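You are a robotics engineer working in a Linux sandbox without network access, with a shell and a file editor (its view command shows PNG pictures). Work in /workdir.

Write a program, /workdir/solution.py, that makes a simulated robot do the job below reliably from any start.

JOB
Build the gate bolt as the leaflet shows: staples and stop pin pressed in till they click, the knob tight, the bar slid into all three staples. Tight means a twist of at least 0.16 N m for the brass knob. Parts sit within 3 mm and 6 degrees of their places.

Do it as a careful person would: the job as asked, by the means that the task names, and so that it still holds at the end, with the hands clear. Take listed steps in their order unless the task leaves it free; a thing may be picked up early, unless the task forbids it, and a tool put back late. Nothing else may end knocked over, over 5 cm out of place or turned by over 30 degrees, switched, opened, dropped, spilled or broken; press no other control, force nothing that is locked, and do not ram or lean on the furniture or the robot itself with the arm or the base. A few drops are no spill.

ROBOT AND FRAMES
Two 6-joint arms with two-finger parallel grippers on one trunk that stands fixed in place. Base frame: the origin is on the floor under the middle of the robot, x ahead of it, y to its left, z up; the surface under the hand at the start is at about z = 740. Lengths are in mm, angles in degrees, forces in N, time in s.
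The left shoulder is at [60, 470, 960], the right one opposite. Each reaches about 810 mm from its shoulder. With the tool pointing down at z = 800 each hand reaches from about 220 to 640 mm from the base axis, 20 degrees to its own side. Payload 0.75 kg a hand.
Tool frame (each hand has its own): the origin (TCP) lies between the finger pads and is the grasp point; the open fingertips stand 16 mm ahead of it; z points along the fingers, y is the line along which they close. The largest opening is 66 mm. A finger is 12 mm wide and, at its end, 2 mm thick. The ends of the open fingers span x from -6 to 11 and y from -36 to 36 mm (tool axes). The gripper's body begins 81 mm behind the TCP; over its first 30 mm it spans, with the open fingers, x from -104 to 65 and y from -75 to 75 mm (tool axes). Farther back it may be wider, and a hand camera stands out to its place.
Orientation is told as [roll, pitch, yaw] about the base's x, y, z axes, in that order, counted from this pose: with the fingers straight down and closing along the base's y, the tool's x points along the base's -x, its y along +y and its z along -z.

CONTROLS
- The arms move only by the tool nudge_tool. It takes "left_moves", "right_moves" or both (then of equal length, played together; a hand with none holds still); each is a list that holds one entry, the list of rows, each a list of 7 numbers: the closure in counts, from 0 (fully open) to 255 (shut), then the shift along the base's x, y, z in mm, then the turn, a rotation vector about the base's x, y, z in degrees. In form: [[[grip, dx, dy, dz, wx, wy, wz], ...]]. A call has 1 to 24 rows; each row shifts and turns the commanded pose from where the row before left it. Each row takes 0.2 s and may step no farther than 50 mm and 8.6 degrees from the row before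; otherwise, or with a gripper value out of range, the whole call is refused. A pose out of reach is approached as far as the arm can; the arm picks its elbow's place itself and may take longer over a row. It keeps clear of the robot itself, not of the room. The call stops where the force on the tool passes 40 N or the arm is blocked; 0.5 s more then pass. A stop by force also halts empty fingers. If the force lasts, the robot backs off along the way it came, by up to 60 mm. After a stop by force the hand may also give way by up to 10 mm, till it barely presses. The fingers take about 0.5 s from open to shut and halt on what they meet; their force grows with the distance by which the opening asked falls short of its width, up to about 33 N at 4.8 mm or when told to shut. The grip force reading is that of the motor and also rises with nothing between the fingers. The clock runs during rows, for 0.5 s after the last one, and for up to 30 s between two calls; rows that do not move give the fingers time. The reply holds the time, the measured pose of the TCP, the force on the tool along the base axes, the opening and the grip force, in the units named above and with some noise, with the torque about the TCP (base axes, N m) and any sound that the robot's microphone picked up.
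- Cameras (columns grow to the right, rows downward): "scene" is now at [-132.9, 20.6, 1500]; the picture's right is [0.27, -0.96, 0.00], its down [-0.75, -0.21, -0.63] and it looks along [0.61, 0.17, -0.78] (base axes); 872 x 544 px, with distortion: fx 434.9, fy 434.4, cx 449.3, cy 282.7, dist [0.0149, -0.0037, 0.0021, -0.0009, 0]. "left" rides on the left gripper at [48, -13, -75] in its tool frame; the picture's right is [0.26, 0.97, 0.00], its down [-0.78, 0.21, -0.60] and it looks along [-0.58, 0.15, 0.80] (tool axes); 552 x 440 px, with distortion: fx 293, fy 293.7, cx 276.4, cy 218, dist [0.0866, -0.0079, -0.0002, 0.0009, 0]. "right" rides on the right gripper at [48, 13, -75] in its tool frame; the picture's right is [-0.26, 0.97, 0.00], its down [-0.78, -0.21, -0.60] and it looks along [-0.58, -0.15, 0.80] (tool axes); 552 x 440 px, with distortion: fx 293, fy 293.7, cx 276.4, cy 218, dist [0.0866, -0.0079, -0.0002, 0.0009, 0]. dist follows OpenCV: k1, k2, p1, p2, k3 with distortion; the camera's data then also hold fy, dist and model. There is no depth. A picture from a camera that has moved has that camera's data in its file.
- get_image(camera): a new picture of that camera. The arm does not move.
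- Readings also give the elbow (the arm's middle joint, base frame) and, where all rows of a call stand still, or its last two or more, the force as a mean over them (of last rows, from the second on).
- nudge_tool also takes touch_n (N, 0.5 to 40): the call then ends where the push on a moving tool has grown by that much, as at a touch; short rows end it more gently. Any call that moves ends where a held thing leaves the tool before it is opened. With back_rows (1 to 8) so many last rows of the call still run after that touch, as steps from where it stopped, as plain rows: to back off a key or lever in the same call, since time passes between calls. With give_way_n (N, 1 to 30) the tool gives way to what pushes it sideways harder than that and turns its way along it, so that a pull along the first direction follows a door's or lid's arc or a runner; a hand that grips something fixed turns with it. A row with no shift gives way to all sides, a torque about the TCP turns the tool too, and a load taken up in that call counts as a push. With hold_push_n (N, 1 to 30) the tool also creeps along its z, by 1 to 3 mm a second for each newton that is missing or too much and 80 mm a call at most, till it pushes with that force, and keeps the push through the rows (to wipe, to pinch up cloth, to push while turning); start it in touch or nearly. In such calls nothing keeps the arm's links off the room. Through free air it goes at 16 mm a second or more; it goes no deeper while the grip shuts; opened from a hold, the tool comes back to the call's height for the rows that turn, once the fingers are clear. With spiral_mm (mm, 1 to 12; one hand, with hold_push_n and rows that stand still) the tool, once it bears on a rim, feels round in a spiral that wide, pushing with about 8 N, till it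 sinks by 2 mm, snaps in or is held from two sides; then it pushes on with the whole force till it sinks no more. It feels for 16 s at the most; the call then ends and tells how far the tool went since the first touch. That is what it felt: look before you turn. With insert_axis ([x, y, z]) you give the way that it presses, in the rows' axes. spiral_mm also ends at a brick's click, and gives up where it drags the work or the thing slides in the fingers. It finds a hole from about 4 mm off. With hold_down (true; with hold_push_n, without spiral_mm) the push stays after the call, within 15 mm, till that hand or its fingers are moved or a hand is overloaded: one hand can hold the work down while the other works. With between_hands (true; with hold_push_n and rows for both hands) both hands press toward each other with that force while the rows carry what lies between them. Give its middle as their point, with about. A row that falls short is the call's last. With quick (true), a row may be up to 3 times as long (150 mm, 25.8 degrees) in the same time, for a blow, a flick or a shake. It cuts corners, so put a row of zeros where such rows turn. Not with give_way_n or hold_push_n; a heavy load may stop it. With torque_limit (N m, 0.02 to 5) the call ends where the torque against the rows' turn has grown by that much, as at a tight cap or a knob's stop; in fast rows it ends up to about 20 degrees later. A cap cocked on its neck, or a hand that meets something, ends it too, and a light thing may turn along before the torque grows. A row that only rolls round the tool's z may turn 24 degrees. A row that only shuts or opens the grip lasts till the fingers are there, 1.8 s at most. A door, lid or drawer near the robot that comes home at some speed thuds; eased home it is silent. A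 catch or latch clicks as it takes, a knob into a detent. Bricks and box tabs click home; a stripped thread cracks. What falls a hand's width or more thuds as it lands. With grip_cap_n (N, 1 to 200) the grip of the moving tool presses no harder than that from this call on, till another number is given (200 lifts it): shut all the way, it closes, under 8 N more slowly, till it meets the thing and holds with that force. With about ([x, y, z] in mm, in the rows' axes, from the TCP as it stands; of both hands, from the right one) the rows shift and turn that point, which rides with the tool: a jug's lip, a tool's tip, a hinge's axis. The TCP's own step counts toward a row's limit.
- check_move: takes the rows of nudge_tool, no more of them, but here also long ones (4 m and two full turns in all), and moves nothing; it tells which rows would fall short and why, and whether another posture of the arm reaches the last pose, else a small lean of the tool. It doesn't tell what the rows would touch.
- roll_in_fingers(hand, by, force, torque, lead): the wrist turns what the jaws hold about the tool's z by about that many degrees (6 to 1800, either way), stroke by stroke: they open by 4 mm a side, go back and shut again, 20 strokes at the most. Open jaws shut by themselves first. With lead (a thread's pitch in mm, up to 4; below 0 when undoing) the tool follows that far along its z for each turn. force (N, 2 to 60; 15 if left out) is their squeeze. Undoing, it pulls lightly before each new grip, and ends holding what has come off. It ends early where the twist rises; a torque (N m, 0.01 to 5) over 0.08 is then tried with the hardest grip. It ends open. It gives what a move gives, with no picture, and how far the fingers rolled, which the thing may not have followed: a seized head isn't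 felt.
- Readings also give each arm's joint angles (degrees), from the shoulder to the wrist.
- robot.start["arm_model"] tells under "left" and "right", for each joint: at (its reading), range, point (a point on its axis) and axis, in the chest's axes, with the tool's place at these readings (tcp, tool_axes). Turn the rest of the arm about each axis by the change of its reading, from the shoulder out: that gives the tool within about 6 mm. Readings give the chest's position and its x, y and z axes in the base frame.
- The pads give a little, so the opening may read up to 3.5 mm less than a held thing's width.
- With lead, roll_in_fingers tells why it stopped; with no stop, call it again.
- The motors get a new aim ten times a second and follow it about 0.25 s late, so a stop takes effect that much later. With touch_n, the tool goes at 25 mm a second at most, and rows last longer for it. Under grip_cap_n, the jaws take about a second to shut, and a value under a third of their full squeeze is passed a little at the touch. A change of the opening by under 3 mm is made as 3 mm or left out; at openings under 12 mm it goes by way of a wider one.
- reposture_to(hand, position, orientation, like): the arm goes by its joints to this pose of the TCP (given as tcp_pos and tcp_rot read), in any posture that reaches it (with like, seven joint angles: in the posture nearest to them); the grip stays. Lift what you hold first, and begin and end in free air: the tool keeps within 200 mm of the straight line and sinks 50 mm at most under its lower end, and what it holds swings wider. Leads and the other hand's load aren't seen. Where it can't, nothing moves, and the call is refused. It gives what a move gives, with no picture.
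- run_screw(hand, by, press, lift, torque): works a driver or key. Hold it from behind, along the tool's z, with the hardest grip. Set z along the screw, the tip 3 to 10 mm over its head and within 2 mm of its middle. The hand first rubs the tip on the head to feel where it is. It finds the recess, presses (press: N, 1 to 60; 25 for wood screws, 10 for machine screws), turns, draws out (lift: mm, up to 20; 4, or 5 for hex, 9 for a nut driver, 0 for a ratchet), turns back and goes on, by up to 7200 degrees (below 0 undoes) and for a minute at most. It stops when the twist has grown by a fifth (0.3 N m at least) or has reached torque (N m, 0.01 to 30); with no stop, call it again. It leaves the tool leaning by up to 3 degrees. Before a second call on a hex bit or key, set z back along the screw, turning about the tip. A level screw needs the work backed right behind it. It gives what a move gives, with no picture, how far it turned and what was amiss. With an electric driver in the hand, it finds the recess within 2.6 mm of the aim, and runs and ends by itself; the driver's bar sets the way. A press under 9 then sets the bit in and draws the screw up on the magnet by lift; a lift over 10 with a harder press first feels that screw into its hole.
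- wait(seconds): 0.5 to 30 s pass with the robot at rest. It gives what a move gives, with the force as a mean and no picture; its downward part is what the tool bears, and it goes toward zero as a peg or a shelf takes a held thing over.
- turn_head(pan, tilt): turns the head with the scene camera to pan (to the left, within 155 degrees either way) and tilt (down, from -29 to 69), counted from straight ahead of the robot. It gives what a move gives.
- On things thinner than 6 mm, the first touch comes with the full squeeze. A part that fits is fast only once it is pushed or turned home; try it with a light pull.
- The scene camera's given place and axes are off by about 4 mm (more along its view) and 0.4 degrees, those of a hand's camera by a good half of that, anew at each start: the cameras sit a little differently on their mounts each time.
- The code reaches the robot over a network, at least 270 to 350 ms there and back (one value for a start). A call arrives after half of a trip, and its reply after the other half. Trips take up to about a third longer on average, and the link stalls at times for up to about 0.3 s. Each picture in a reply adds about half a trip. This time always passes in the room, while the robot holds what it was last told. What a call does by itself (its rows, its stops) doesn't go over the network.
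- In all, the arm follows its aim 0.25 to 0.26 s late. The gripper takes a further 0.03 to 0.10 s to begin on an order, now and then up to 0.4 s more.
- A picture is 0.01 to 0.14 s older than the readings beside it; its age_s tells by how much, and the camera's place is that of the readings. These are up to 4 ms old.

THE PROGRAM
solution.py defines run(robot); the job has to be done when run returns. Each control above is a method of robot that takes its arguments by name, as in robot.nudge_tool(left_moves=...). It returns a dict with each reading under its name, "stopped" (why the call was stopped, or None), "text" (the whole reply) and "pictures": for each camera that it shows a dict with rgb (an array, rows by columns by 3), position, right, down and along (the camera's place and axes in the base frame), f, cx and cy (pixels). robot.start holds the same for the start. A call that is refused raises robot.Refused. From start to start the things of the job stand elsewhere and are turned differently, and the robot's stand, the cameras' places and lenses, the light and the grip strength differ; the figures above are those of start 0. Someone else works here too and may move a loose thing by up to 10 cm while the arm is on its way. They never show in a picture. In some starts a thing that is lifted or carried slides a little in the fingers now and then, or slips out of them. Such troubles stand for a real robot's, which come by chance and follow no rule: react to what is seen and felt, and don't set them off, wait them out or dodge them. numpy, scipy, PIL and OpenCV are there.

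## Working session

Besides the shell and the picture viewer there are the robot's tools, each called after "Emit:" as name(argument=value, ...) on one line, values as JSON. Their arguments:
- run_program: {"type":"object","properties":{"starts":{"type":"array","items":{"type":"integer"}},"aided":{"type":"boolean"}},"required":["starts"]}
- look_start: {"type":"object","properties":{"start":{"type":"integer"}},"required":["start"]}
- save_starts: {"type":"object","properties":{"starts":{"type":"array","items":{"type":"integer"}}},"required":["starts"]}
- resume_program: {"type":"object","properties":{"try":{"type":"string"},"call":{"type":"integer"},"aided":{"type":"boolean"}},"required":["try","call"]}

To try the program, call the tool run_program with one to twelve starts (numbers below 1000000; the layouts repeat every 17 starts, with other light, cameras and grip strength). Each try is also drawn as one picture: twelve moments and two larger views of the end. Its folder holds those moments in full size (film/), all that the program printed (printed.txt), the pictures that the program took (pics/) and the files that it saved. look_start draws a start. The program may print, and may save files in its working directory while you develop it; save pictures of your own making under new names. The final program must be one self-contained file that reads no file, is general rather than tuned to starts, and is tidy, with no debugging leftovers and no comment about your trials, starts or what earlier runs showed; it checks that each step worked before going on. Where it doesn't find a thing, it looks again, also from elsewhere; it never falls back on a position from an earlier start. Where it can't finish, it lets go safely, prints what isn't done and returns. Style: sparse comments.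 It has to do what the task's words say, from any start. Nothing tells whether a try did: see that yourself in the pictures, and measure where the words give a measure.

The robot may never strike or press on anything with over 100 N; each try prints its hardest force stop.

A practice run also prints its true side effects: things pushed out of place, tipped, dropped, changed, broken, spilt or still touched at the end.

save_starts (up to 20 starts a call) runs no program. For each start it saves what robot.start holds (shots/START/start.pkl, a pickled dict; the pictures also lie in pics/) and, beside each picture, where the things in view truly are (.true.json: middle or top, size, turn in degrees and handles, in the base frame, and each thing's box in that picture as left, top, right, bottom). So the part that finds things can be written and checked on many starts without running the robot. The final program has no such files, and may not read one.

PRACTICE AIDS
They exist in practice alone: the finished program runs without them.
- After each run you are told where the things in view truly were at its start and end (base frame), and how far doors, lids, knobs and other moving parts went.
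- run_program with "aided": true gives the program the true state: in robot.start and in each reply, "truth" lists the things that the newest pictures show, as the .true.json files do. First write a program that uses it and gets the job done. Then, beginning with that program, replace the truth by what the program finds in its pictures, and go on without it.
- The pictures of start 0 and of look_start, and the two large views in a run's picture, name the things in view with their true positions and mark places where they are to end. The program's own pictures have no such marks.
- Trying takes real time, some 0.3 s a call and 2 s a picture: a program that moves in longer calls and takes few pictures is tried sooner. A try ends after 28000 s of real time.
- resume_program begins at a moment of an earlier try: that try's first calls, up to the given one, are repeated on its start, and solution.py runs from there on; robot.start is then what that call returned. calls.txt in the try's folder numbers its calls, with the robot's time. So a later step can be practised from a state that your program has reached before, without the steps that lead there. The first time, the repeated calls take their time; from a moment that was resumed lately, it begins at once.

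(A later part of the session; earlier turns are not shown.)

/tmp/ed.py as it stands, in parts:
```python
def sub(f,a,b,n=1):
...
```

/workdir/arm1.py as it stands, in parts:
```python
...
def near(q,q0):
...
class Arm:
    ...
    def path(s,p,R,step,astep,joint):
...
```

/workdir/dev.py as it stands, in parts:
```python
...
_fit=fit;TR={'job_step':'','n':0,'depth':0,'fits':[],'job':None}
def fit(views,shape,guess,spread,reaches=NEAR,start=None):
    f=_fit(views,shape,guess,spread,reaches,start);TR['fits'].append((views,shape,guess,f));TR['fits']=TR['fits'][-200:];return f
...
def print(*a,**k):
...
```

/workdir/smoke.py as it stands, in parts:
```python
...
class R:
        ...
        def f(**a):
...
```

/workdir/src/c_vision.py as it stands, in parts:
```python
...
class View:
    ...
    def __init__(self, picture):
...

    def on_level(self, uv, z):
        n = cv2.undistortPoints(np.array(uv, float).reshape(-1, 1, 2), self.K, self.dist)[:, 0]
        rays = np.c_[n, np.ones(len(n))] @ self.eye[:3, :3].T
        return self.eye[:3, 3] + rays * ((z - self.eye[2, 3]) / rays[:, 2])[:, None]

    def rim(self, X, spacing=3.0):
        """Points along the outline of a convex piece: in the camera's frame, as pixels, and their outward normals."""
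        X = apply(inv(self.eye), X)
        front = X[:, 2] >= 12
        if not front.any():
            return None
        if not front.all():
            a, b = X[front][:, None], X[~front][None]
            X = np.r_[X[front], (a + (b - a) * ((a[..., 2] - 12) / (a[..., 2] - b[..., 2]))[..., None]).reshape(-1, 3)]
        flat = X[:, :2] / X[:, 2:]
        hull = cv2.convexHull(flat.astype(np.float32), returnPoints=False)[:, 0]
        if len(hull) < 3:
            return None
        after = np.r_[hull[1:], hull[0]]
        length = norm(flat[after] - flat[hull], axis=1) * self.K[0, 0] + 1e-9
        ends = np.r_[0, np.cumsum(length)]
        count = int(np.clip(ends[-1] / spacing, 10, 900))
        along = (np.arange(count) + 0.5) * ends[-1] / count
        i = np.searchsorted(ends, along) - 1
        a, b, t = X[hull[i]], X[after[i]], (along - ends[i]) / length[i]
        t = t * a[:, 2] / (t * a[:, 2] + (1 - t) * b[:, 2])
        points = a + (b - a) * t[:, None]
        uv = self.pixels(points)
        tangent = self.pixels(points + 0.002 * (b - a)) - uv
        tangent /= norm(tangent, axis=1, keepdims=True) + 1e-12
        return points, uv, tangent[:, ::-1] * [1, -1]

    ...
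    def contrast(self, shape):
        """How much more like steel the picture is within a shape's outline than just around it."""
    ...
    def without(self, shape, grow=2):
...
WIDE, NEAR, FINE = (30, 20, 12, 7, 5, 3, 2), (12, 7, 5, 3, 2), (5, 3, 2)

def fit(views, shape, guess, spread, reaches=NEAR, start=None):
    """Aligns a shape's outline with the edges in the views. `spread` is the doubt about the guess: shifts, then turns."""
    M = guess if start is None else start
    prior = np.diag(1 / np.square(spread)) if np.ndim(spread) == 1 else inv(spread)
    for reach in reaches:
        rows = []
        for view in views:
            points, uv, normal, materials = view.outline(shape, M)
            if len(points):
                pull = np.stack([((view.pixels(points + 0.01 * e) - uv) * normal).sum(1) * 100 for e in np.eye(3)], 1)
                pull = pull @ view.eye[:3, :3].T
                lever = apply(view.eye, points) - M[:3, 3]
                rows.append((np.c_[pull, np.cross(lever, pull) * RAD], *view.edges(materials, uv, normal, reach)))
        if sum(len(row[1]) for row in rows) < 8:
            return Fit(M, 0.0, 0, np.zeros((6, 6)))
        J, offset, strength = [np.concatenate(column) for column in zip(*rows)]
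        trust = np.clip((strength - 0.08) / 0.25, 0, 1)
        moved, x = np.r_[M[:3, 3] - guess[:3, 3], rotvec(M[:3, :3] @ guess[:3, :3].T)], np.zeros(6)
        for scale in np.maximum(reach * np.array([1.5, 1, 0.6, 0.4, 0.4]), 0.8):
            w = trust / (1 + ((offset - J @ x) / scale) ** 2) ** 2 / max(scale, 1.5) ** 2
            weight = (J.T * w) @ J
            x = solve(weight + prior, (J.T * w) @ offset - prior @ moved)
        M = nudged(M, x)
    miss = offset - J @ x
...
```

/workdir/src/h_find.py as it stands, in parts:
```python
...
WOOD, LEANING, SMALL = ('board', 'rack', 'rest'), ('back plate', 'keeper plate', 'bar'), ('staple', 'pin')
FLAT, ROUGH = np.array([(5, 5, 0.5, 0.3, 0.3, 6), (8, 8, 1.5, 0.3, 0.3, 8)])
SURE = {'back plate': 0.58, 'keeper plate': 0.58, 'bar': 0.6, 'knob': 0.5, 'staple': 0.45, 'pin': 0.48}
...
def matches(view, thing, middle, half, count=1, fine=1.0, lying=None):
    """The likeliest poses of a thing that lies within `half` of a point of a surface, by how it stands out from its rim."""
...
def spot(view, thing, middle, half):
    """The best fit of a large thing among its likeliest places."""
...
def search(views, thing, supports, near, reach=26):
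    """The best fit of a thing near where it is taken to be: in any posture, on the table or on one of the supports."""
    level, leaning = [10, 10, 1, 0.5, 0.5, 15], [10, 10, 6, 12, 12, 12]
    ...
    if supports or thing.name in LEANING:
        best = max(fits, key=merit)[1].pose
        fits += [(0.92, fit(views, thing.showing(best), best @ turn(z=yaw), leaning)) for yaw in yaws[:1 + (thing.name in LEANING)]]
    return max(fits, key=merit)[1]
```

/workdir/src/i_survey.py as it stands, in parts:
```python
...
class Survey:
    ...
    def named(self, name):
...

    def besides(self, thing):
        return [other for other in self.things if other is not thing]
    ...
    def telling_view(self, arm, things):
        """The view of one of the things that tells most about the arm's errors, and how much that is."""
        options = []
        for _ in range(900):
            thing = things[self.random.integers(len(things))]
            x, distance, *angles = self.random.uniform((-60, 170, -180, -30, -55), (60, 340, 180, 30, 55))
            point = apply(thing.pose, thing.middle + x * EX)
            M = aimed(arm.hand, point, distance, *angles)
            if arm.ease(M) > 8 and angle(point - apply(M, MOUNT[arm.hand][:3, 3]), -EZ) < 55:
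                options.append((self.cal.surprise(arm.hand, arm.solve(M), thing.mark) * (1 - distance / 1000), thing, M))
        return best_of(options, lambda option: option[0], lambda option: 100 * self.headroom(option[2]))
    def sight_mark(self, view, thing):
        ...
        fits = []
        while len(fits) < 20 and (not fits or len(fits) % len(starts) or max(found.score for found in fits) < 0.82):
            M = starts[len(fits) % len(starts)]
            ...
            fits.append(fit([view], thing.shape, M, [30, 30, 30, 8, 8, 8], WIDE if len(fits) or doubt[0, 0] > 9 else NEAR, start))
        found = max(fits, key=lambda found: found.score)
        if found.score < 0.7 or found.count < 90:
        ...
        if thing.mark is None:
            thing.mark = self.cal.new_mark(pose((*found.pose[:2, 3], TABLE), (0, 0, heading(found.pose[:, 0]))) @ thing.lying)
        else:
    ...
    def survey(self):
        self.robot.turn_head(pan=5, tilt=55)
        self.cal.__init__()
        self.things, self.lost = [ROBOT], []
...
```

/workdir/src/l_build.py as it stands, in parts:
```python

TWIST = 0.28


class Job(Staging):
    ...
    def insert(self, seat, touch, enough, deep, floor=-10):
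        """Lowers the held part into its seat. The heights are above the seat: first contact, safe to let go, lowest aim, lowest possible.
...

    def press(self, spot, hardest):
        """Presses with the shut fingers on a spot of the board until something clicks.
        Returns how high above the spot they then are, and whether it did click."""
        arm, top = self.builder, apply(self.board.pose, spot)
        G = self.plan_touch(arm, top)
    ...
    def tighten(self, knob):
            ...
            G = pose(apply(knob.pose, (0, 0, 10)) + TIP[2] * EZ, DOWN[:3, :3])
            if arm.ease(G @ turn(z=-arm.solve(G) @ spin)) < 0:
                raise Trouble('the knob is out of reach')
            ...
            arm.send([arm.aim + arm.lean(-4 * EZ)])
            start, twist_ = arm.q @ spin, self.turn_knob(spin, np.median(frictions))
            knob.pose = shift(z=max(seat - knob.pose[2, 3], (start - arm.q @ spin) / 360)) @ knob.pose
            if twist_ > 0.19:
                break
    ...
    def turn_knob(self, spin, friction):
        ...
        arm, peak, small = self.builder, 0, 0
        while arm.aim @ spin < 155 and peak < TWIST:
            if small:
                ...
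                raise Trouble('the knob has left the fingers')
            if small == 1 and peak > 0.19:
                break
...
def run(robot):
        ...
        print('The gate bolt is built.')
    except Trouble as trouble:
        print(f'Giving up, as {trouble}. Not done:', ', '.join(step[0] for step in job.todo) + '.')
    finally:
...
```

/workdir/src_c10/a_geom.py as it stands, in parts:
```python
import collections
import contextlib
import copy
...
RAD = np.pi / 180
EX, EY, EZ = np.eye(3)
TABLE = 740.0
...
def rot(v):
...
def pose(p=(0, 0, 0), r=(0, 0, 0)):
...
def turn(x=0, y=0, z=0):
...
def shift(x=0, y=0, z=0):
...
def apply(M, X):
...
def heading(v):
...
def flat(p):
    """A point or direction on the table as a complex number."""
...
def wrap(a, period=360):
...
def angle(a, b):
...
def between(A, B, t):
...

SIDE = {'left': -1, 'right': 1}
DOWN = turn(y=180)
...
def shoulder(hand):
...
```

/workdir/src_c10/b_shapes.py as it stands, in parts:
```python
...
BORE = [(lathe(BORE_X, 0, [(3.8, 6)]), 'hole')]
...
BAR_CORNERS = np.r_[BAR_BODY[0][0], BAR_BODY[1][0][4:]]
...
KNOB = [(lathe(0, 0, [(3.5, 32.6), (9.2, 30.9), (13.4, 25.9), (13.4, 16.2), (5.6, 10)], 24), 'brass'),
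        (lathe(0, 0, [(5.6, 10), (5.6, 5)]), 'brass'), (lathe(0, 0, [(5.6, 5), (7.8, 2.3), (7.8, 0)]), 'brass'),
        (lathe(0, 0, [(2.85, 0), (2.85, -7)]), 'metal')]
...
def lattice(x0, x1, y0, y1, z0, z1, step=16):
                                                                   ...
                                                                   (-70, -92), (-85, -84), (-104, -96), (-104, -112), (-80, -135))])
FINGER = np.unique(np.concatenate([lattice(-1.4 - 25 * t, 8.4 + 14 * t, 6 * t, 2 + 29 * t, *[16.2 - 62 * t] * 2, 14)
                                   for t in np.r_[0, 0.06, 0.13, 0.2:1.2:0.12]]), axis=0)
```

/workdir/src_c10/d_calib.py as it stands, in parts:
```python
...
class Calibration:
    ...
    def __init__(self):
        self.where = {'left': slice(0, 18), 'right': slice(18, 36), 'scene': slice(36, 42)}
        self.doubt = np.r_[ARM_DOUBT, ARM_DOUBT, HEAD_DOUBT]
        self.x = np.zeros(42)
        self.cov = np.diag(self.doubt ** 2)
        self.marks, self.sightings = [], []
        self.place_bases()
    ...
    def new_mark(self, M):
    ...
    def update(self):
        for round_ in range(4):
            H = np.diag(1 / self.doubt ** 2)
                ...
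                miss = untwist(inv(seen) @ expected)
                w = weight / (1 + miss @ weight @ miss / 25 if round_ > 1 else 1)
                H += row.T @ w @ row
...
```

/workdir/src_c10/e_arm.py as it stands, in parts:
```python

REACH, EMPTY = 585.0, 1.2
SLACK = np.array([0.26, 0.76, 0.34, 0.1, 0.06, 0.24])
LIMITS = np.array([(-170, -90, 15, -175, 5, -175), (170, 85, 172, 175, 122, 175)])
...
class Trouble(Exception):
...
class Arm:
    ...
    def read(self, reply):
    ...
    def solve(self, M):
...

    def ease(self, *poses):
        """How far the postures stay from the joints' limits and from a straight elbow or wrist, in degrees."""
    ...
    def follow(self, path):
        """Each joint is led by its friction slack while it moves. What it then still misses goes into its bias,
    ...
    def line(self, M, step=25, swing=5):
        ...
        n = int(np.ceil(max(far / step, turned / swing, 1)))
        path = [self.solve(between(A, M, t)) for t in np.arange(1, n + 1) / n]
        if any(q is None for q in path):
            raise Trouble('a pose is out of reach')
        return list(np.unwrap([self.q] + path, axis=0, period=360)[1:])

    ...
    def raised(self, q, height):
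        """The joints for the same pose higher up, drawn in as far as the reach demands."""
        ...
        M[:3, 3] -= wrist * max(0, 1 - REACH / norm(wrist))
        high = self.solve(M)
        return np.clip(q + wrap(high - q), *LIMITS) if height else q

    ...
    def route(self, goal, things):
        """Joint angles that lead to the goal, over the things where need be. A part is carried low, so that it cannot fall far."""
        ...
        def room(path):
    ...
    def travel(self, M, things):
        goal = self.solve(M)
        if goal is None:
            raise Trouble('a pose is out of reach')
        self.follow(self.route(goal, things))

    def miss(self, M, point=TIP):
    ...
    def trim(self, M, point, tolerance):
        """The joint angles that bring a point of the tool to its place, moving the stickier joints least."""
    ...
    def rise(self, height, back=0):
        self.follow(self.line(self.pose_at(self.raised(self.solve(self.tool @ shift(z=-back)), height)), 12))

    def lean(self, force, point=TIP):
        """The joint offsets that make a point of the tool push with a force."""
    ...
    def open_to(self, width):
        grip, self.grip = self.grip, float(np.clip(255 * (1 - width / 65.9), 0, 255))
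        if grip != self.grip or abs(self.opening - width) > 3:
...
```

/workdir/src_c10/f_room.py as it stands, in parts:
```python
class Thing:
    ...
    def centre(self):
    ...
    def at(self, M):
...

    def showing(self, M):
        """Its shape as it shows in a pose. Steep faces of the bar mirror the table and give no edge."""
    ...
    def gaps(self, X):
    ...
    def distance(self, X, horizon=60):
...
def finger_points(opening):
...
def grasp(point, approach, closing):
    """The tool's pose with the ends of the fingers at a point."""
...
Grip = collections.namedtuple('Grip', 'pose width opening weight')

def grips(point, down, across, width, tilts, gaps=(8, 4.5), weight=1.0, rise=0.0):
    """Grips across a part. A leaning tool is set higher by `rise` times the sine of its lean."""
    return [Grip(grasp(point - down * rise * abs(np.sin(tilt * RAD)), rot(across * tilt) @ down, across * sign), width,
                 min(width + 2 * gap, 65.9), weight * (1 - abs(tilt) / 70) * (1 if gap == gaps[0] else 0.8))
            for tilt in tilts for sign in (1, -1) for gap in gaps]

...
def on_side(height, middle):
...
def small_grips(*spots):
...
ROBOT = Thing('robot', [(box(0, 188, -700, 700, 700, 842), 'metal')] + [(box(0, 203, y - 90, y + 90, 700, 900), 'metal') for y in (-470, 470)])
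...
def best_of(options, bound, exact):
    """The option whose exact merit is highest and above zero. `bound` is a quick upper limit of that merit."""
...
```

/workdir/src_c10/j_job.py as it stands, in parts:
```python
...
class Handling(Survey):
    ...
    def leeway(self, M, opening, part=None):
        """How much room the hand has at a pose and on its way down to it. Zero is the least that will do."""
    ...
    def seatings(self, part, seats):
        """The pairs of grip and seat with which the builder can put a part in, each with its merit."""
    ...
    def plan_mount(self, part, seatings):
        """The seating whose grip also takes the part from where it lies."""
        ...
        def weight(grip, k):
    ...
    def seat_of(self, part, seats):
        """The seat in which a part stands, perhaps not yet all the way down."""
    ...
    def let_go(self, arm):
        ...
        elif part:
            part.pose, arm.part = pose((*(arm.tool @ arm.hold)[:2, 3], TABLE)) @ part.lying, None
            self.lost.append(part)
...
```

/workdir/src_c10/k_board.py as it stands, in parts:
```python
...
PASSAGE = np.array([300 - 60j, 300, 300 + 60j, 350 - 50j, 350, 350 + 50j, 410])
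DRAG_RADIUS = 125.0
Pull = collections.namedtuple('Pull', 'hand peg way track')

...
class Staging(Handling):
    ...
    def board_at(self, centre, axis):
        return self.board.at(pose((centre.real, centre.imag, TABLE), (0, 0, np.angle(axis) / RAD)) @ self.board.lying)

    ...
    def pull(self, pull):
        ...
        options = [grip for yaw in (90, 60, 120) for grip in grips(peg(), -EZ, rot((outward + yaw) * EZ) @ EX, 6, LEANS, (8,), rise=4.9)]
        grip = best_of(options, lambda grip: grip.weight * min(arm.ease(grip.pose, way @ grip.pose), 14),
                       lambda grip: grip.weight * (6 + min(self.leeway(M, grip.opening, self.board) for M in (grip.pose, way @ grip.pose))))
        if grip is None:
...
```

```bash
cd /workdir && awk 'length>130{print FILENAME":"FNR": "$0}' src/*.py | sed 's/src\///'
```

```text
b_shapes.py:35: BAR_FACES = [(normal, [(BAR_CORNERS[BAR_CORNERS @ normal > 0], 'steel')] + BORE * (normal is EZ)) for normal in (EZ, -EZ, EY, -EY)]
b_shapes.py:67: BODY = np.concatenate([lattice(-24, 24, -75, 75, -100, -72), lattice(-38, 32, -36, 36, -140, -84, 24), lattice(-34, 34, -34, 34, -240, -150, 34)]
b_shapes.py:69:                                                                    (-70, -92), (-85, -84), (-104, -96), (-104, -112), (-80, -135))])
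e_arm.py:141:         """Joint angles that lead to the goal, over the things where need be. A part is carried low, so that it cannot fall far."""
e_arm.py:142:         ends = np.r_[finger_points(self.opening), apply(self.hold, self.part.skin) if self.part else finger_points(65.9 * (1 - self.grip / 255))]
f_room.py:101:     return [Grip(grasp(point, approach, np.cross(EX, approach)), width, width + 2 * gap, weight) for gap, weight in ((8, 1), (4.5, 0.8))]
f_room.py:117:     return [grip for point, across, width, weight in spots for grip in grips(point, EX, across, width, LEANS, weight=weight, rise=3)]
f_room.py:128:     Thing('knob', KNOB, on_side(13, 12.8), small_grips(((7.5, 0, 21), EY, 26, 1), ((5, 0, 3), EY, 15, 0.5), ((3, 0, 12.8), EZ, 39.6, 0.3)),
f_room.py:131:           small_grips(((4.5, 0, 8), EY, 32, 1), ((4, 0, 15.7), EZ, 5, 0.5), ((4, 13, 6), EY, 6, 0.45), ((4, -13, 6), EY, 6, 0.45)),
f_room.py:135: ROBOT = Thing('robot', [(box(0, 188, -700, 700, 700, 842), 'metal')] + [(box(0, 203, y - 90, y + 90, 700, 900), 'metal') for y in (-470, 470)])
h_find.py:104:     return max((fit([view], thing.shape, M @ turn(z=yaw), doubt, FINE) for _, M in likely for yaw in (0, 180)), key=lambda found: found.score)
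h_find.py:134:         fits += [(0.92, fit(views, thing.showing(best), best @ turn(z=yaw), leaning)) for yaw in yaws[:1 + (thing.name in LEANING)]]
i_survey.py:63:         blocks = [(inv(thing.pose), thing.shape[0][0]) for thing in self.named('board') + self.named('rack') if thing.distance(point[None]) > 0]
i_survey.py:99:             starts = [M @ turn(z=yaw) for M in (matches(view, thing, [*guess[:2, 3], TABLE], (70, 70))[0][1], guess) for yaw in (0, 180)]
i_survey.py:141:         view = view.without([piece for thing in things if thing is not ROBOT for piece in thing.solid if wood or piece[1] != 'wood'], 4)
i_survey.py:180:             found = fit([view.without(guess.solid) for view in views], thing.shape, thing.pose, FLAT / (1 if thing.mark is None else 2))
i_survey.py:190:             found = search(views, kind.at(guess.pose if name == guess.name else pose((*guess.centre[:2], TABLE)) @ kind.lying), supports, near)
i_survey.py:192:             if found.score > SURE[name] and found.count > (100 if name == 'staple' else 60) and found.score * found.count ** 0.5 > top:
i_survey.py:218:         """Views in which to look for something last known at a point, each with the area it covers and whether to leave out the wood."""
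i_survey.py:282:             stayed, found = fit([clear], thing.shape, thing.pose, ROUGH, FINE), spot(clear, thing, (*thing.centre[:2], TABLE), (130, 130))
j_job.py:139:                   if any(near(take[1], x, y) for take in takes) and (near(self.builder, x, y) or not ready) for yaw in range(0, 360, 30)]
j_job.py:161:             return room(k) if room(k) <= 0 else weight(grip, k) * min(room(k), self.leeway(places[k][0] @ landing @ grip.pose, grip.width + 9, part))
j_job.py:167:         """Lays a part where it suits the `ready` grips, or else nearer to the builder, or else just off the ground to keep free."""
j_job.py:185:         options = [(grasp(top - rot(across * tilt) @ np.cross(EZ, across) * 4 * np.sign(tilt), rot(across * tilt) @ -EZ, across), 1 - abs(tilt) / 50)
j_job.py:198:         way = max((rot(a * EZ) @ EX * 40 for a in range(0, 360, 20)), key=lambda way: 2 * room(X + way / 4) + room(near + way) + room(X + way))
j_job.py:222:         edges = [support.pose @ turn(z=side) @ shift(x, *support.hi[0, 1:]) for support in self.named('board') + self.named('rack')
k_board.py:36:     """The cheapest series of pulls on the pegs that brings the board to an arm: its cost, the pulls and the parts in their way."""
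k_board.py:48:         moves = [(node, puller, peg, way) for node in beam for puller in SIDE for peg in PEGS for way in np.exp(2j * np.pi * np.arange(16) / 16)
k_board.py:62:             alive &= ~met[:, fixed].any(1) & (inland(table, edge[:, CORNERS]).min(1) > brink) & (abs(centre + axis * peg - base) < 665)
k_board.py:67:             nodes += [(rank[k], short[k], n, k, total[k] - 0.7 * met[k].sum(), centre[k], axis[k], met[k]) for k in np.flatnonzero(alive)]
k_board.py:100:         options = [grip for yaw in (90, 60, 120) for grip in grips(peg(), -EZ, rot((outward + yaw) * EZ) @ EX, 6, LEANS, (8,), rise=4.9)]
k_board.py:102:                        lambda grip: grip.weight * (6 + min(self.leeway(M, grip.opening, self.board) for M in (grip.pose, way @ grip.pose))))
l_build.py:21:         """Lowers the held part into its seat. The heights are above the seat: first contact, safe to let go, lowest aim, lowest possible.
l_build.py:66:         effort = lambda part: (norm(part.centre - shoulder(self.builder.hand)) + 300 * (not self.plan_mount(part, self.seatings(part, seats)))
l_build.py:98:             aim = arm.trim(shift(z=-arm.miss(G, point)[2]) @ G, point, np.array([2, 2, 1, 3, 3, 3])) + arm.lean(-force * EZ, point)
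l_build.py:153:         found = max((fit(views, feature, B @ shift(x + d, 0, 11), doubt, (7, 5, 3, 2)) for d in (0, 5, -5, 10, -10)), key=lambda f: f.score)
l_build.py:215:             found = max((fit(views[-2:], KNOB, seat @ shift(z=z), [2.5, 2.5, 3, 3, 3, 0.1]) for z in (0, 5)), key=lambda found: found.score)
l_build.py:316:                 self.todo[:0] = [(f'press the {name} home again', self.press_home, name, x, 1) for x, name in self.built if name in SMALL]
```

```bash
cd /tmp && cat > e2.py <<'E'
from ed import sub
sub('a_geom.py','import collections\n','''"""Builds the gate bolt.

The hand cameras calibrate the arms on the board and the rack. Parts are found by fitting their outlines to the pictures.
The board is pulled to one arm, which then takes the leaflet's steps in turn. Each step checks its own result;
after a mishap the hands are emptied, lost parts are looked for and the step is tried again.
"""
import collections
''')
sub('a_geom.py',"SIDE = {'left'","# The arms' kinematics, as the readings count them.\n\nSIDE = {'left'")
sub('b_shapes.py',"""BAR_FACES = [(normal, [(BAR_CORNERS[BAR_CORNERS @ normal > 0], 'steel')] + BORE * (normal is EZ)) for normal in (EZ, -EZ, EY, -EY)]""",
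"""BAR_FACES = [(normal, [(BAR_CORNERS[BAR_CORNERS @ normal > 0], 'steel')] + holes)
             for normal, holes in ((EZ, BORE), (-EZ, []), (EY, []), (-EY, []))]""")
s=open('/workdir/src/b_shapes.py').read();a=s.index('BODY = np.concatenate([lattice(-24');b=s.index('FINGER = np.unique')
open('/workdir/src/b_shapes.py','w').write(s[:a]+"""BULGES = ((38, -78), (52, -70), (65, -82), (52, -95), (-55, -100), (-70, -92), (-85, -84), (-104, -96), (-104, -112), (-80, -135))
BODY = np.concatenate([lattice(-24, 24, -75, 75, -100, -72), lattice(-38, 32, -36, 36, -140, -84, 24),
                       lattice(-34, 34, -34, 34, -240, -150, 34)] + [lattice(x, x, -27, 27, z, z) for x, z in BULGES])
"""+s[b:])
s=open('/workdir/src/c_vision.py').read();a=s.index('    def on_level');b=s.index('    def rim(')
open('/workdir/src/c_vision.py','w').write(s[:a]+s[b:])
sub('c_vision.py',"""        flat = X[:, :2] / X[:, 2:]
        hull = cv2.convexHull(flat.astype""","""        rays = X[:, :2] / X[:, 2:]
        hull = cv2.convexHull(rays.astype""")
sub('c_vision.py',"flat[after] - flat[hull]","rays[after] - rays[hull]")
sub('c_vision.py','''guess, spread, reaches=NEAR, start=None):
    """Aligns a shape's outline with the edges in the views. `spread` is the doubt about the guess: shifts, then turns."""''',
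'''guess, doubt, reaches=NEAR, start=None):
    """Aligns a shape's outline with the edges in the views. The doubt about the guess lists shifts, then turns."""''')
sub('c_vision.py',"np.square(spread)) if np.ndim(spread) == 1 else inv(spread)","np.square(doubt)) if np.ndim(doubt) == 1 else inv(doubt)")
open('/workdir/src/c_vision.py','a').write('''

def best_fit(fits):
    return max(fits, key=lambda found: found.score)
''')
sub('d_calib.py',"""        self.where = {'left': slice(0, 18), 'right': slice(18, 36), 'scene': slice(36, 42)}
""","""        self.where = {'left': slice(0, 18), 'right': slice(18, 36), 'scene': slice(36, 42)}
        self.reset()

    def reset(self):
""")
sub('d_calib.py',"for round_ in range(4)","for robust in (False, False, True, True)")
sub('d_calib.py',"if round_ > 1 else","if robust else")
sub('i_survey.py',"self.cal.__init__()","self.cal.reset()")
sub('e_arm.py','''    def ease(self, *poses):''','''    def joints(self, M):
        q = self.solve(M)
        if q is None:
            raise Trouble('a pose is out of reach')
        return q

    def ease(self, *poses):''')
sub('e_arm.py',"""        path = [self.solve(between(A, M, t)) for t in np.arange(1, n + 1) / n]
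        if any(q is None for q in path):
            raise Trouble('a pose is out of reach')
""","""        path = [self.joints(between(A, M, t)) for t in np.arange(1, n + 1) / n]
""")
sub('e_arm.py',"""        high = self.solve(M)
        return np.clip(q + wrap(high - q), *LIMITS) if height else q""","""        return np.clip(q + wrap(self.joints(M) - q), *LIMITS) if height else q""")
sub('e_arm.py',"""        goal = self.solve(M)
        if goal is None:
            raise Trouble('a pose is out of reach')
        self.follow(self.route(goal, things))""","""        self.follow(self.route(self.joints(M), things))""")
sub('e_arm.py',"self.raised(self.solve(self.tool @ shift(z=-back))","self.raised(self.joints(self.tool @ shift(z=-back))")
sub('e_arm.py','''        """Joint angles that lead to the goal, over the things where need be. A part is carried low, so that it cannot fall far."""
        ends = np.r_[finger_points(self.opening), apply(self.hold, self.part.skin) if self.part else finger_points(65.9 * (1 - self.grip / 255))]
''','''        """Joint angles that lead to the goal, over the things where need be. A part is carried low, lest it fall far."""
        load = apply(self.hold, self.part.skin) if self.part else finger_points(WIDEST * (1 - self.grip / 255))
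        ends = np.r_[finger_points(self.opening), load]
''')
sub('e_arm.py',"REACH, EMPTY = 585.0, 1.2","REACH, WIDEST, EMPTY = 585.0, 65.9, 1.2")
sub('e_arm.py',"width / 65.9","width / WIDEST")
sub('f_room.py','''tilts, gaps=(8, 4.5), weight''','''tilts, margins=(8, 4.5), weight''')
sub('f_room.py',"""min(width + 2 * gap, 65.9), weight * (1 - abs(tilt) / 70) * (1 if gap == gaps[0] else 0.8))
            for tilt in tilts for sign in (1, -1) for gap in gaps]""","""min(width + 2 * margin, WIDEST), weight * (1 - abs(tilt) / 70) * (1 if margin == margins[0] else 0.8))
            for tilt in tilts for sign in (1, -1) for margin in margins]""")
sub('f_room.py',"""    return [Grip(grasp(point, approach, np.cross(EX, approach)), width, width + 2 * gap, weight) for gap, weight in ((8, 1), (4.5, 0.8))]""",
"""    G = grasp(point, approach, np.cross(EX, approach))
    return [Grip(G, width, width + 16, 1), Grip(G, width, width + 9, 0.8)]""")
sub('f_room.py',"""    return [grip for point, across, width, weight in spots for grip in""","""    return [grip for point, across, width, weight in spots
            for grip in""")
sub('f_room.py',"on_side(13, 12.8), small_grips(","on_side(13, 12.8),\n          small_grips(")
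sub('f_room.py',"((4, 0, 15.7), EZ, 5, 0.5), ((4, 13, 6), EY, 6, 0.45), ((4, -13, 6), EY, 6, 0.45)),","((4, 0, 15.7), EZ, 5, 0.5), *[((4, y, 6), EY, 6, 0.45) for y in (13, -13)]),")
sub('f_room.py',"842), 'metal')] + [(box","842), 'metal')]\n              + [(box")
sub('h_find.py',"return max((fit([view], thing.shape, M @ turn(z=yaw), doubt, FINE) for _, M in likely for yaw in (0, 180)), key=lambda found: found.score)",
"return best_fit(fit([view], thing.shape, M @ turn(z=yaw), doubt, FINE) for _, M in likely for yaw in (0, 180))")
sub('h_find.py',"""        best = max(fits, key=merit)[1].pose
        fits += [(0.92, fit(views, thing.showing(best), best @ turn(z=yaw), leaning)) for yaw in yaws[:1 + (thing.name in LEANING)]]""",
"""        M = max(fits, key=merit)[1].pose
        fits += [(0.92, fit(views, thing.showing(M), M @ turn(z=yaw), leaning)) for yaw in yaws[:1 + (thing.name in LEANING)]]""")
sub('i_survey.py',"""thing.shape[0][0]) for thing in self.named('board') + self.named('rack') if thing.distance(point[None]) > 0]""","""thing.shape[0][0]) for thing in self.blocks() if thing.distance(point[None]) > 0]""")
sub('i_survey.py',"""    def besides(self, thing):""","""    def blocks(self):
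        return self.named('board') + self.named('rack')

    def besides(self, thing):""")
sub('j_job.py',"for support in self.named('board') + self.named('rack')\n","for support in self.blocks()\n")
sub('i_survey.py',"""            starts = [M @ turn(z=yaw) for M in (matches(view, thing, [*guess[:2, 3], TABLE], (70, 70))[0][1], guess) for yaw in (0, 180)]
""","""            likely = [M for _, M in matches(view, thing, [*guess[:2, 3], TABLE], (70, 70))]
            starts = [M @ turn(z=yaw) for M in likely + [guess] for yaw in (0, 180)]
""")
sub('i_survey.py',"max(found.score for found in fits) < 0.82","best_fit(fits).score < 0.82")
sub('i_survey.py',"found = max(fits, key=lambda found: found.score)","found = best_fit(fits)")
sub('i_survey.py',"""        view = view.without([piece for thing in things if thing is not ROBOT for piece in thing.solid if wood or piece[1] != 'wood'], 4)
""","""        pieces = [piece for thing in things if thing is not ROBOT for piece in thing.solid]
        view = view.without([piece for piece in pieces if wood or piece[1] != 'wood'], 4)
""")
sub('i_survey.py',"""            found = fit([view.without(guess.solid) for view in views], thing.shape, thing.pose, FLAT / (1 if thing.mark is None else 2))
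""","""            doubt = FLAT if thing.mark is None else FLAT / 2
            found = fit([view.without(guess.solid) for view in views], thing.shape, thing.pose, doubt)
""")
sub('i_survey.py',"""            found = search(views, kind.at(guess.pose if name == guess.name else pose((*guess.centre[:2], TABLE)) @ kind.lying), supports, near)
            seen = kind.at(found.pose)
            if found.score > SURE[name] and found.count > (100 if name == 'staple' else 60) and found.score * found.count ** 0.5 > top:
                if name not in SMALL or np.mean([view.contrast(seen.solid) for view in views]) > 0.4:
                    best, top = seen, found.score * found.count ** 0.5
""","""            found = search(views, guess if name == guess.name else kind.laid_at(guess.centre), supports, near)
            seen, merit = kind.at(found.pose), found.score * found.count ** 0.5
            if found.score > SURE[name] and found.count > (100 if name == 'staple' else 60) and merit > top:
                if name not in SMALL or np.mean([view.contrast(seen.solid) for view in views]) > 0.4:
                    best, top = seen, merit
""")
sub('f_room.py','''    def showing(self, M):''','''    def laid_at(self, point, yaw=0):
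        return self.at(pose((*point[:2], TABLE), (0, 0, yaw)) @ self.lying)

    def showing(self, M):''')
sub('i_survey.py',"self.cal.new_mark(pose((*found.pose[:2, 3], TABLE), (0, 0, heading(found.pose[:, 0]))) @ thing.lying)","self.cal.new_mark(thing.laid_at(found.pose[:, 3], heading(found.pose[:, 0])).pose)")
sub('j_job.py',"pose((*(arm.tool @ arm.hold)[:2, 3], TABLE)) @ part.lying, None","part.laid_at((arm.tool @ arm.hold)[:, 3]).pose, None")
sub('k_board.py',"self.board.at(pose((centre.real, centre.imag, TABLE), (0, 0, np.angle(axis) / RAD)) @ self.board.lying)","self.board.laid_at((centre.real, centre.imag), np.angle(axis) / RAD)")
sub('i_survey.py','"""Views in which to look for something last known at a point, each with the area it covers and whether to leave out the wood."""','"""Views in which to look for something lost at a point, each with its area and whether to leave out the wood."""')
sub('i_survey.py',"""            stayed, found = fit([clear], thing.shape, thing.pose, ROUGH, FINE), spot(clear, thing, (*thing.centre[:2], TABLE), (130, 130))
""","""            stayed = fit([clear], thing.shape, thing.pose, ROUGH, FINE)
            found = spot(clear, thing, (*thing.centre[:2], TABLE), (130, 130))
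""")
sub('j_job.py',"(near(self.builder, x, y) or not ready) for yaw","(near(self.builder, x, y) or not ready)\n                  for yaw")
sub('j_job.py',"""            return room(k) if room(k) <= 0 else weight(grip, k) * min(room(k), self.leeway(""","""            if room(k) <= 0:
                return 0
            return weight(grip, k) * min(room(k), self.leeway(""")
sub('j_job.py','"""Lays a part where it suits the `ready` grips, or else nearer to the builder, or else just off the ground to keep free."""','"""Lays a part where it suits the `ready` grips, else nearer to the builder, else just out of the way."""')
sub('j_job.py',"""        options = [(grasp(top - rot(across * tilt) @ np.cross(EZ, across) * 4 * np.sign(tilt), rot(across * tilt) @ -EZ, across), 1 - abs(tilt) / 50)
                   for across in (rot(a * EZ) @ EX for a in range(0, 360, 30)) for tilt in (0, 8, -8, 16, -16, 24, -24, 32, -32)]
        choice = best_of([option for option in options if arm.ease(option[0], pose(way) @ option[0]) > 0],
                         lambda o: o[1] * min(arm.ease(o[0]), 18) / (1 + norm(arm.solve(o[0]) - arm.q) / 2000),
""","""        options = []
        for yaw, tilt in itertools.product(range(0, 360, 30), (0, 8, -8, 16, -16, 24, -24, 32, -32)):
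            x, y, z = (rot(yaw * EZ) @ rot(tilt * EX)).T
            G = grasp(top - 4 * np.sign(tilt) * y, -z, x)
            if arm.ease(G, pose(way) @ G) > 0:
                options.append((G, 1 - abs(tilt) / 50))
        choice = best_of(options, lambda o: o[1] * min(arm.ease(o[0]), 18) / (1 + norm(arm.solve(o[0]) - arm.q) / 2000),
""")
sub('j_job.py',"for a in range(0, 360, 20)), key=lambda way","for a in range(0, 360, 20)),\n                  key=lambda way")
sub('k_board.py','"""The cheapest series of pulls on the pegs that brings the board to an arm: its cost, the pulls and the parts in their way."""','"""The cheapest way to pull the board to an arm by its pegs: the cost, the pulls and the parts in their way."""')
sub('k_board.py',"for way in np.exp(2j * np.pi * np.arange(16) / 16)\n","for way in COMPASS\n")
sub('k_board.py',"DRAG_RADIUS = 125.0\n","COMPASS = np.exp(2j * np.pi * np.arange(16) / 16)\nDRAG_RADIUS = 125.0\n")
sub('k_board.py',"> brink) & (abs(centre + axis * peg - base) < 665)","> brink)\n            alive &= abs(centre + axis * peg - base) < 665")
sub('k_board.py',"met[k]) for k in np.flatnonzero(alive)]","met[k])\n                      for k in np.flatnonzero(alive)]")
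sub('k_board.py',"for yaw in (90, 60, 120) for grip in","for yaw in (90, 60, 120)\n                   for grip in")
sub('k_board.py',"""        grip = best_of(options, lambda grip: grip.weight * min(arm.ease(grip.pose, way @ grip.pose), 14),
                       lambda grip: grip.weight * (6 + min(self.leeway(M, grip.opening, self.board) for M in (grip.pose, way @ grip.pose))))""",
"""        ends = lambda grip: (grip.pose, way @ grip.pose)
        grip = best_of(options, lambda grip: grip.weight * min(arm.ease(*ends(grip)), 14),
                       lambda grip: grip.weight * (6 + min(self.leeway(M, grip.opening, self.board) for M in ends(grip))))""")
sub('l_build.py','''"""Lowers the held part into its seat. The heights are above the seat: first contact, safe to let go, lowest aim, lowest possible.
        The camera judges depth least well, so further tries go nearer and farther."""''','''"""Lowers the held part into its seat. The heights above the seat are: first contact, safe to let go, lowest aim
        and lowest possible. The camera judges depth least well, so further tries go nearer and farther."""''')
sub('l_build.py',"""        effort = lambda part: (norm(part.centre - shoulder(self.builder.hand)) + 300 * (not self.plan_mount(part, self.seatings(part, seats)))
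                               - 1000 * (self.seat_of(part, seats) is not None))
""","""        def effort(part):
            if self.seat_of(part, seats) is not None:
                return 0
            return norm(part.centre - shoulder(self.builder.hand)) + 300 * (not self.plan_mount(part, self.seatings(part, seats)))

""")
sub('l_build.py',"""            aim = arm.trim(shift(z=-arm.miss(G, point)[2]) @ G, point, np.array([2, 2, 1, 3, 3, 3])) + arm.lean(-force * EZ, point)
""","""            here = shift(z=-arm.miss(G, point)[2]) @ G
            aim = arm.trim(here, point, np.array([2, 2, 1, 3, 3, 3])) + arm.lean(-force * EZ, point)
""")
sub('l_build.py',"def press(self, spot, hardest)","def press(self, place, hardest)")
sub('l_build.py',"on a spot of the board until","on a place of the board until")
sub('l_build.py',"above the spot they","above it they")
sub('l_build.py',"apply(self.board.pose, spot)","apply(self.board.pose, place)")
sub('l_build.py',"max((fit(views, feature, B @ shift(x + d, 0, 11), doubt, (7, 5, 3, 2)) for d in (0, 5, -5, 10, -10)), key=lambda f: f.score)","best_fit(fit(views, feature, B @ shift(x + d, 0, 11), doubt, (7, 5, 3, 2)) for d in (0, 5, -5, 10, -10))")
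sub('l_build.py',"max((fit(views[-2:], KNOB, seat @ shift(z=z), [2.5, 2.5, 3, 3, 3, 0.1]) for z in (0, 5)), key=lambda found: found.score)","best_fit(fit(views[-2:], KNOB, seat @ shift(z=z), [2.5, 2.5, 3, 3, 3, 0.1]) for z in (0, 5))")
sub('l_build.py',"name, x, 1) for x, name in self.built if","name, x, 1)\n                                 for x, name in self.built if")
sub('l_build.py',"TWIST = 0.28\n","# Twists on the knob beyond the wrist's own friction, in N m: the one aimed at and the least that counts as tight.\nFIRM, TIGHT = 0.28, 0.19\n")
sub('l_build.py',"peak < TWIST","peak < FIRM");sub('l_build.py',"peak > 0.19","peak > TIGHT")
sub('l_build.py',"start, twist_ =","start, borne =");sub('l_build.py',"twist_ > 0.19","borne > TIGHT")
sub('l_build.py',"arm.solve(G) @ spin","arm.joints(G) @ spin",0)
sub('l_build.py',"""    except Trouble as trouble:
        print(f'Giving up""","""    except Exception as trouble:
        print(f'Giving up""")
E
python3 e2.py && cd /workdir && python3 /tmp/lint.py && sed -i 's/^def fit(views,shape,guess,spread,/def fit(views,shape,guess,spread,/' dev.py && ./build.sh final && wc solution.py && python3 - <<'E'
import sys;sys.path.insert(0,'/workdir')
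from dev import *
for yaw,tilt in((30,16),(120,-24)):
    across=rot(yaw*EZ)@EX;top=np.array([1.,2,3])
    A=grasp(top - rot(across * tilt) @ np.cross(EZ, across) * 4 * np.sign(tilt), rot(across * tilt) @ -EZ, across)
    x,y,z=(rot(yaw*EZ)@rot(tilt*EX)).T
    print(abs(A-grasp(top-4*np.sign(tilt)*y,-z,x)).max())
E
```

```text
unused globals ['run']
unused methods []
unused attrs set()
2133 lines {120: 52, 130: 0, 140: 0, 150: 0}
smoke ok 8
  2132  13667 105276 solution.py
0.0
8.881784197001252e-16
```

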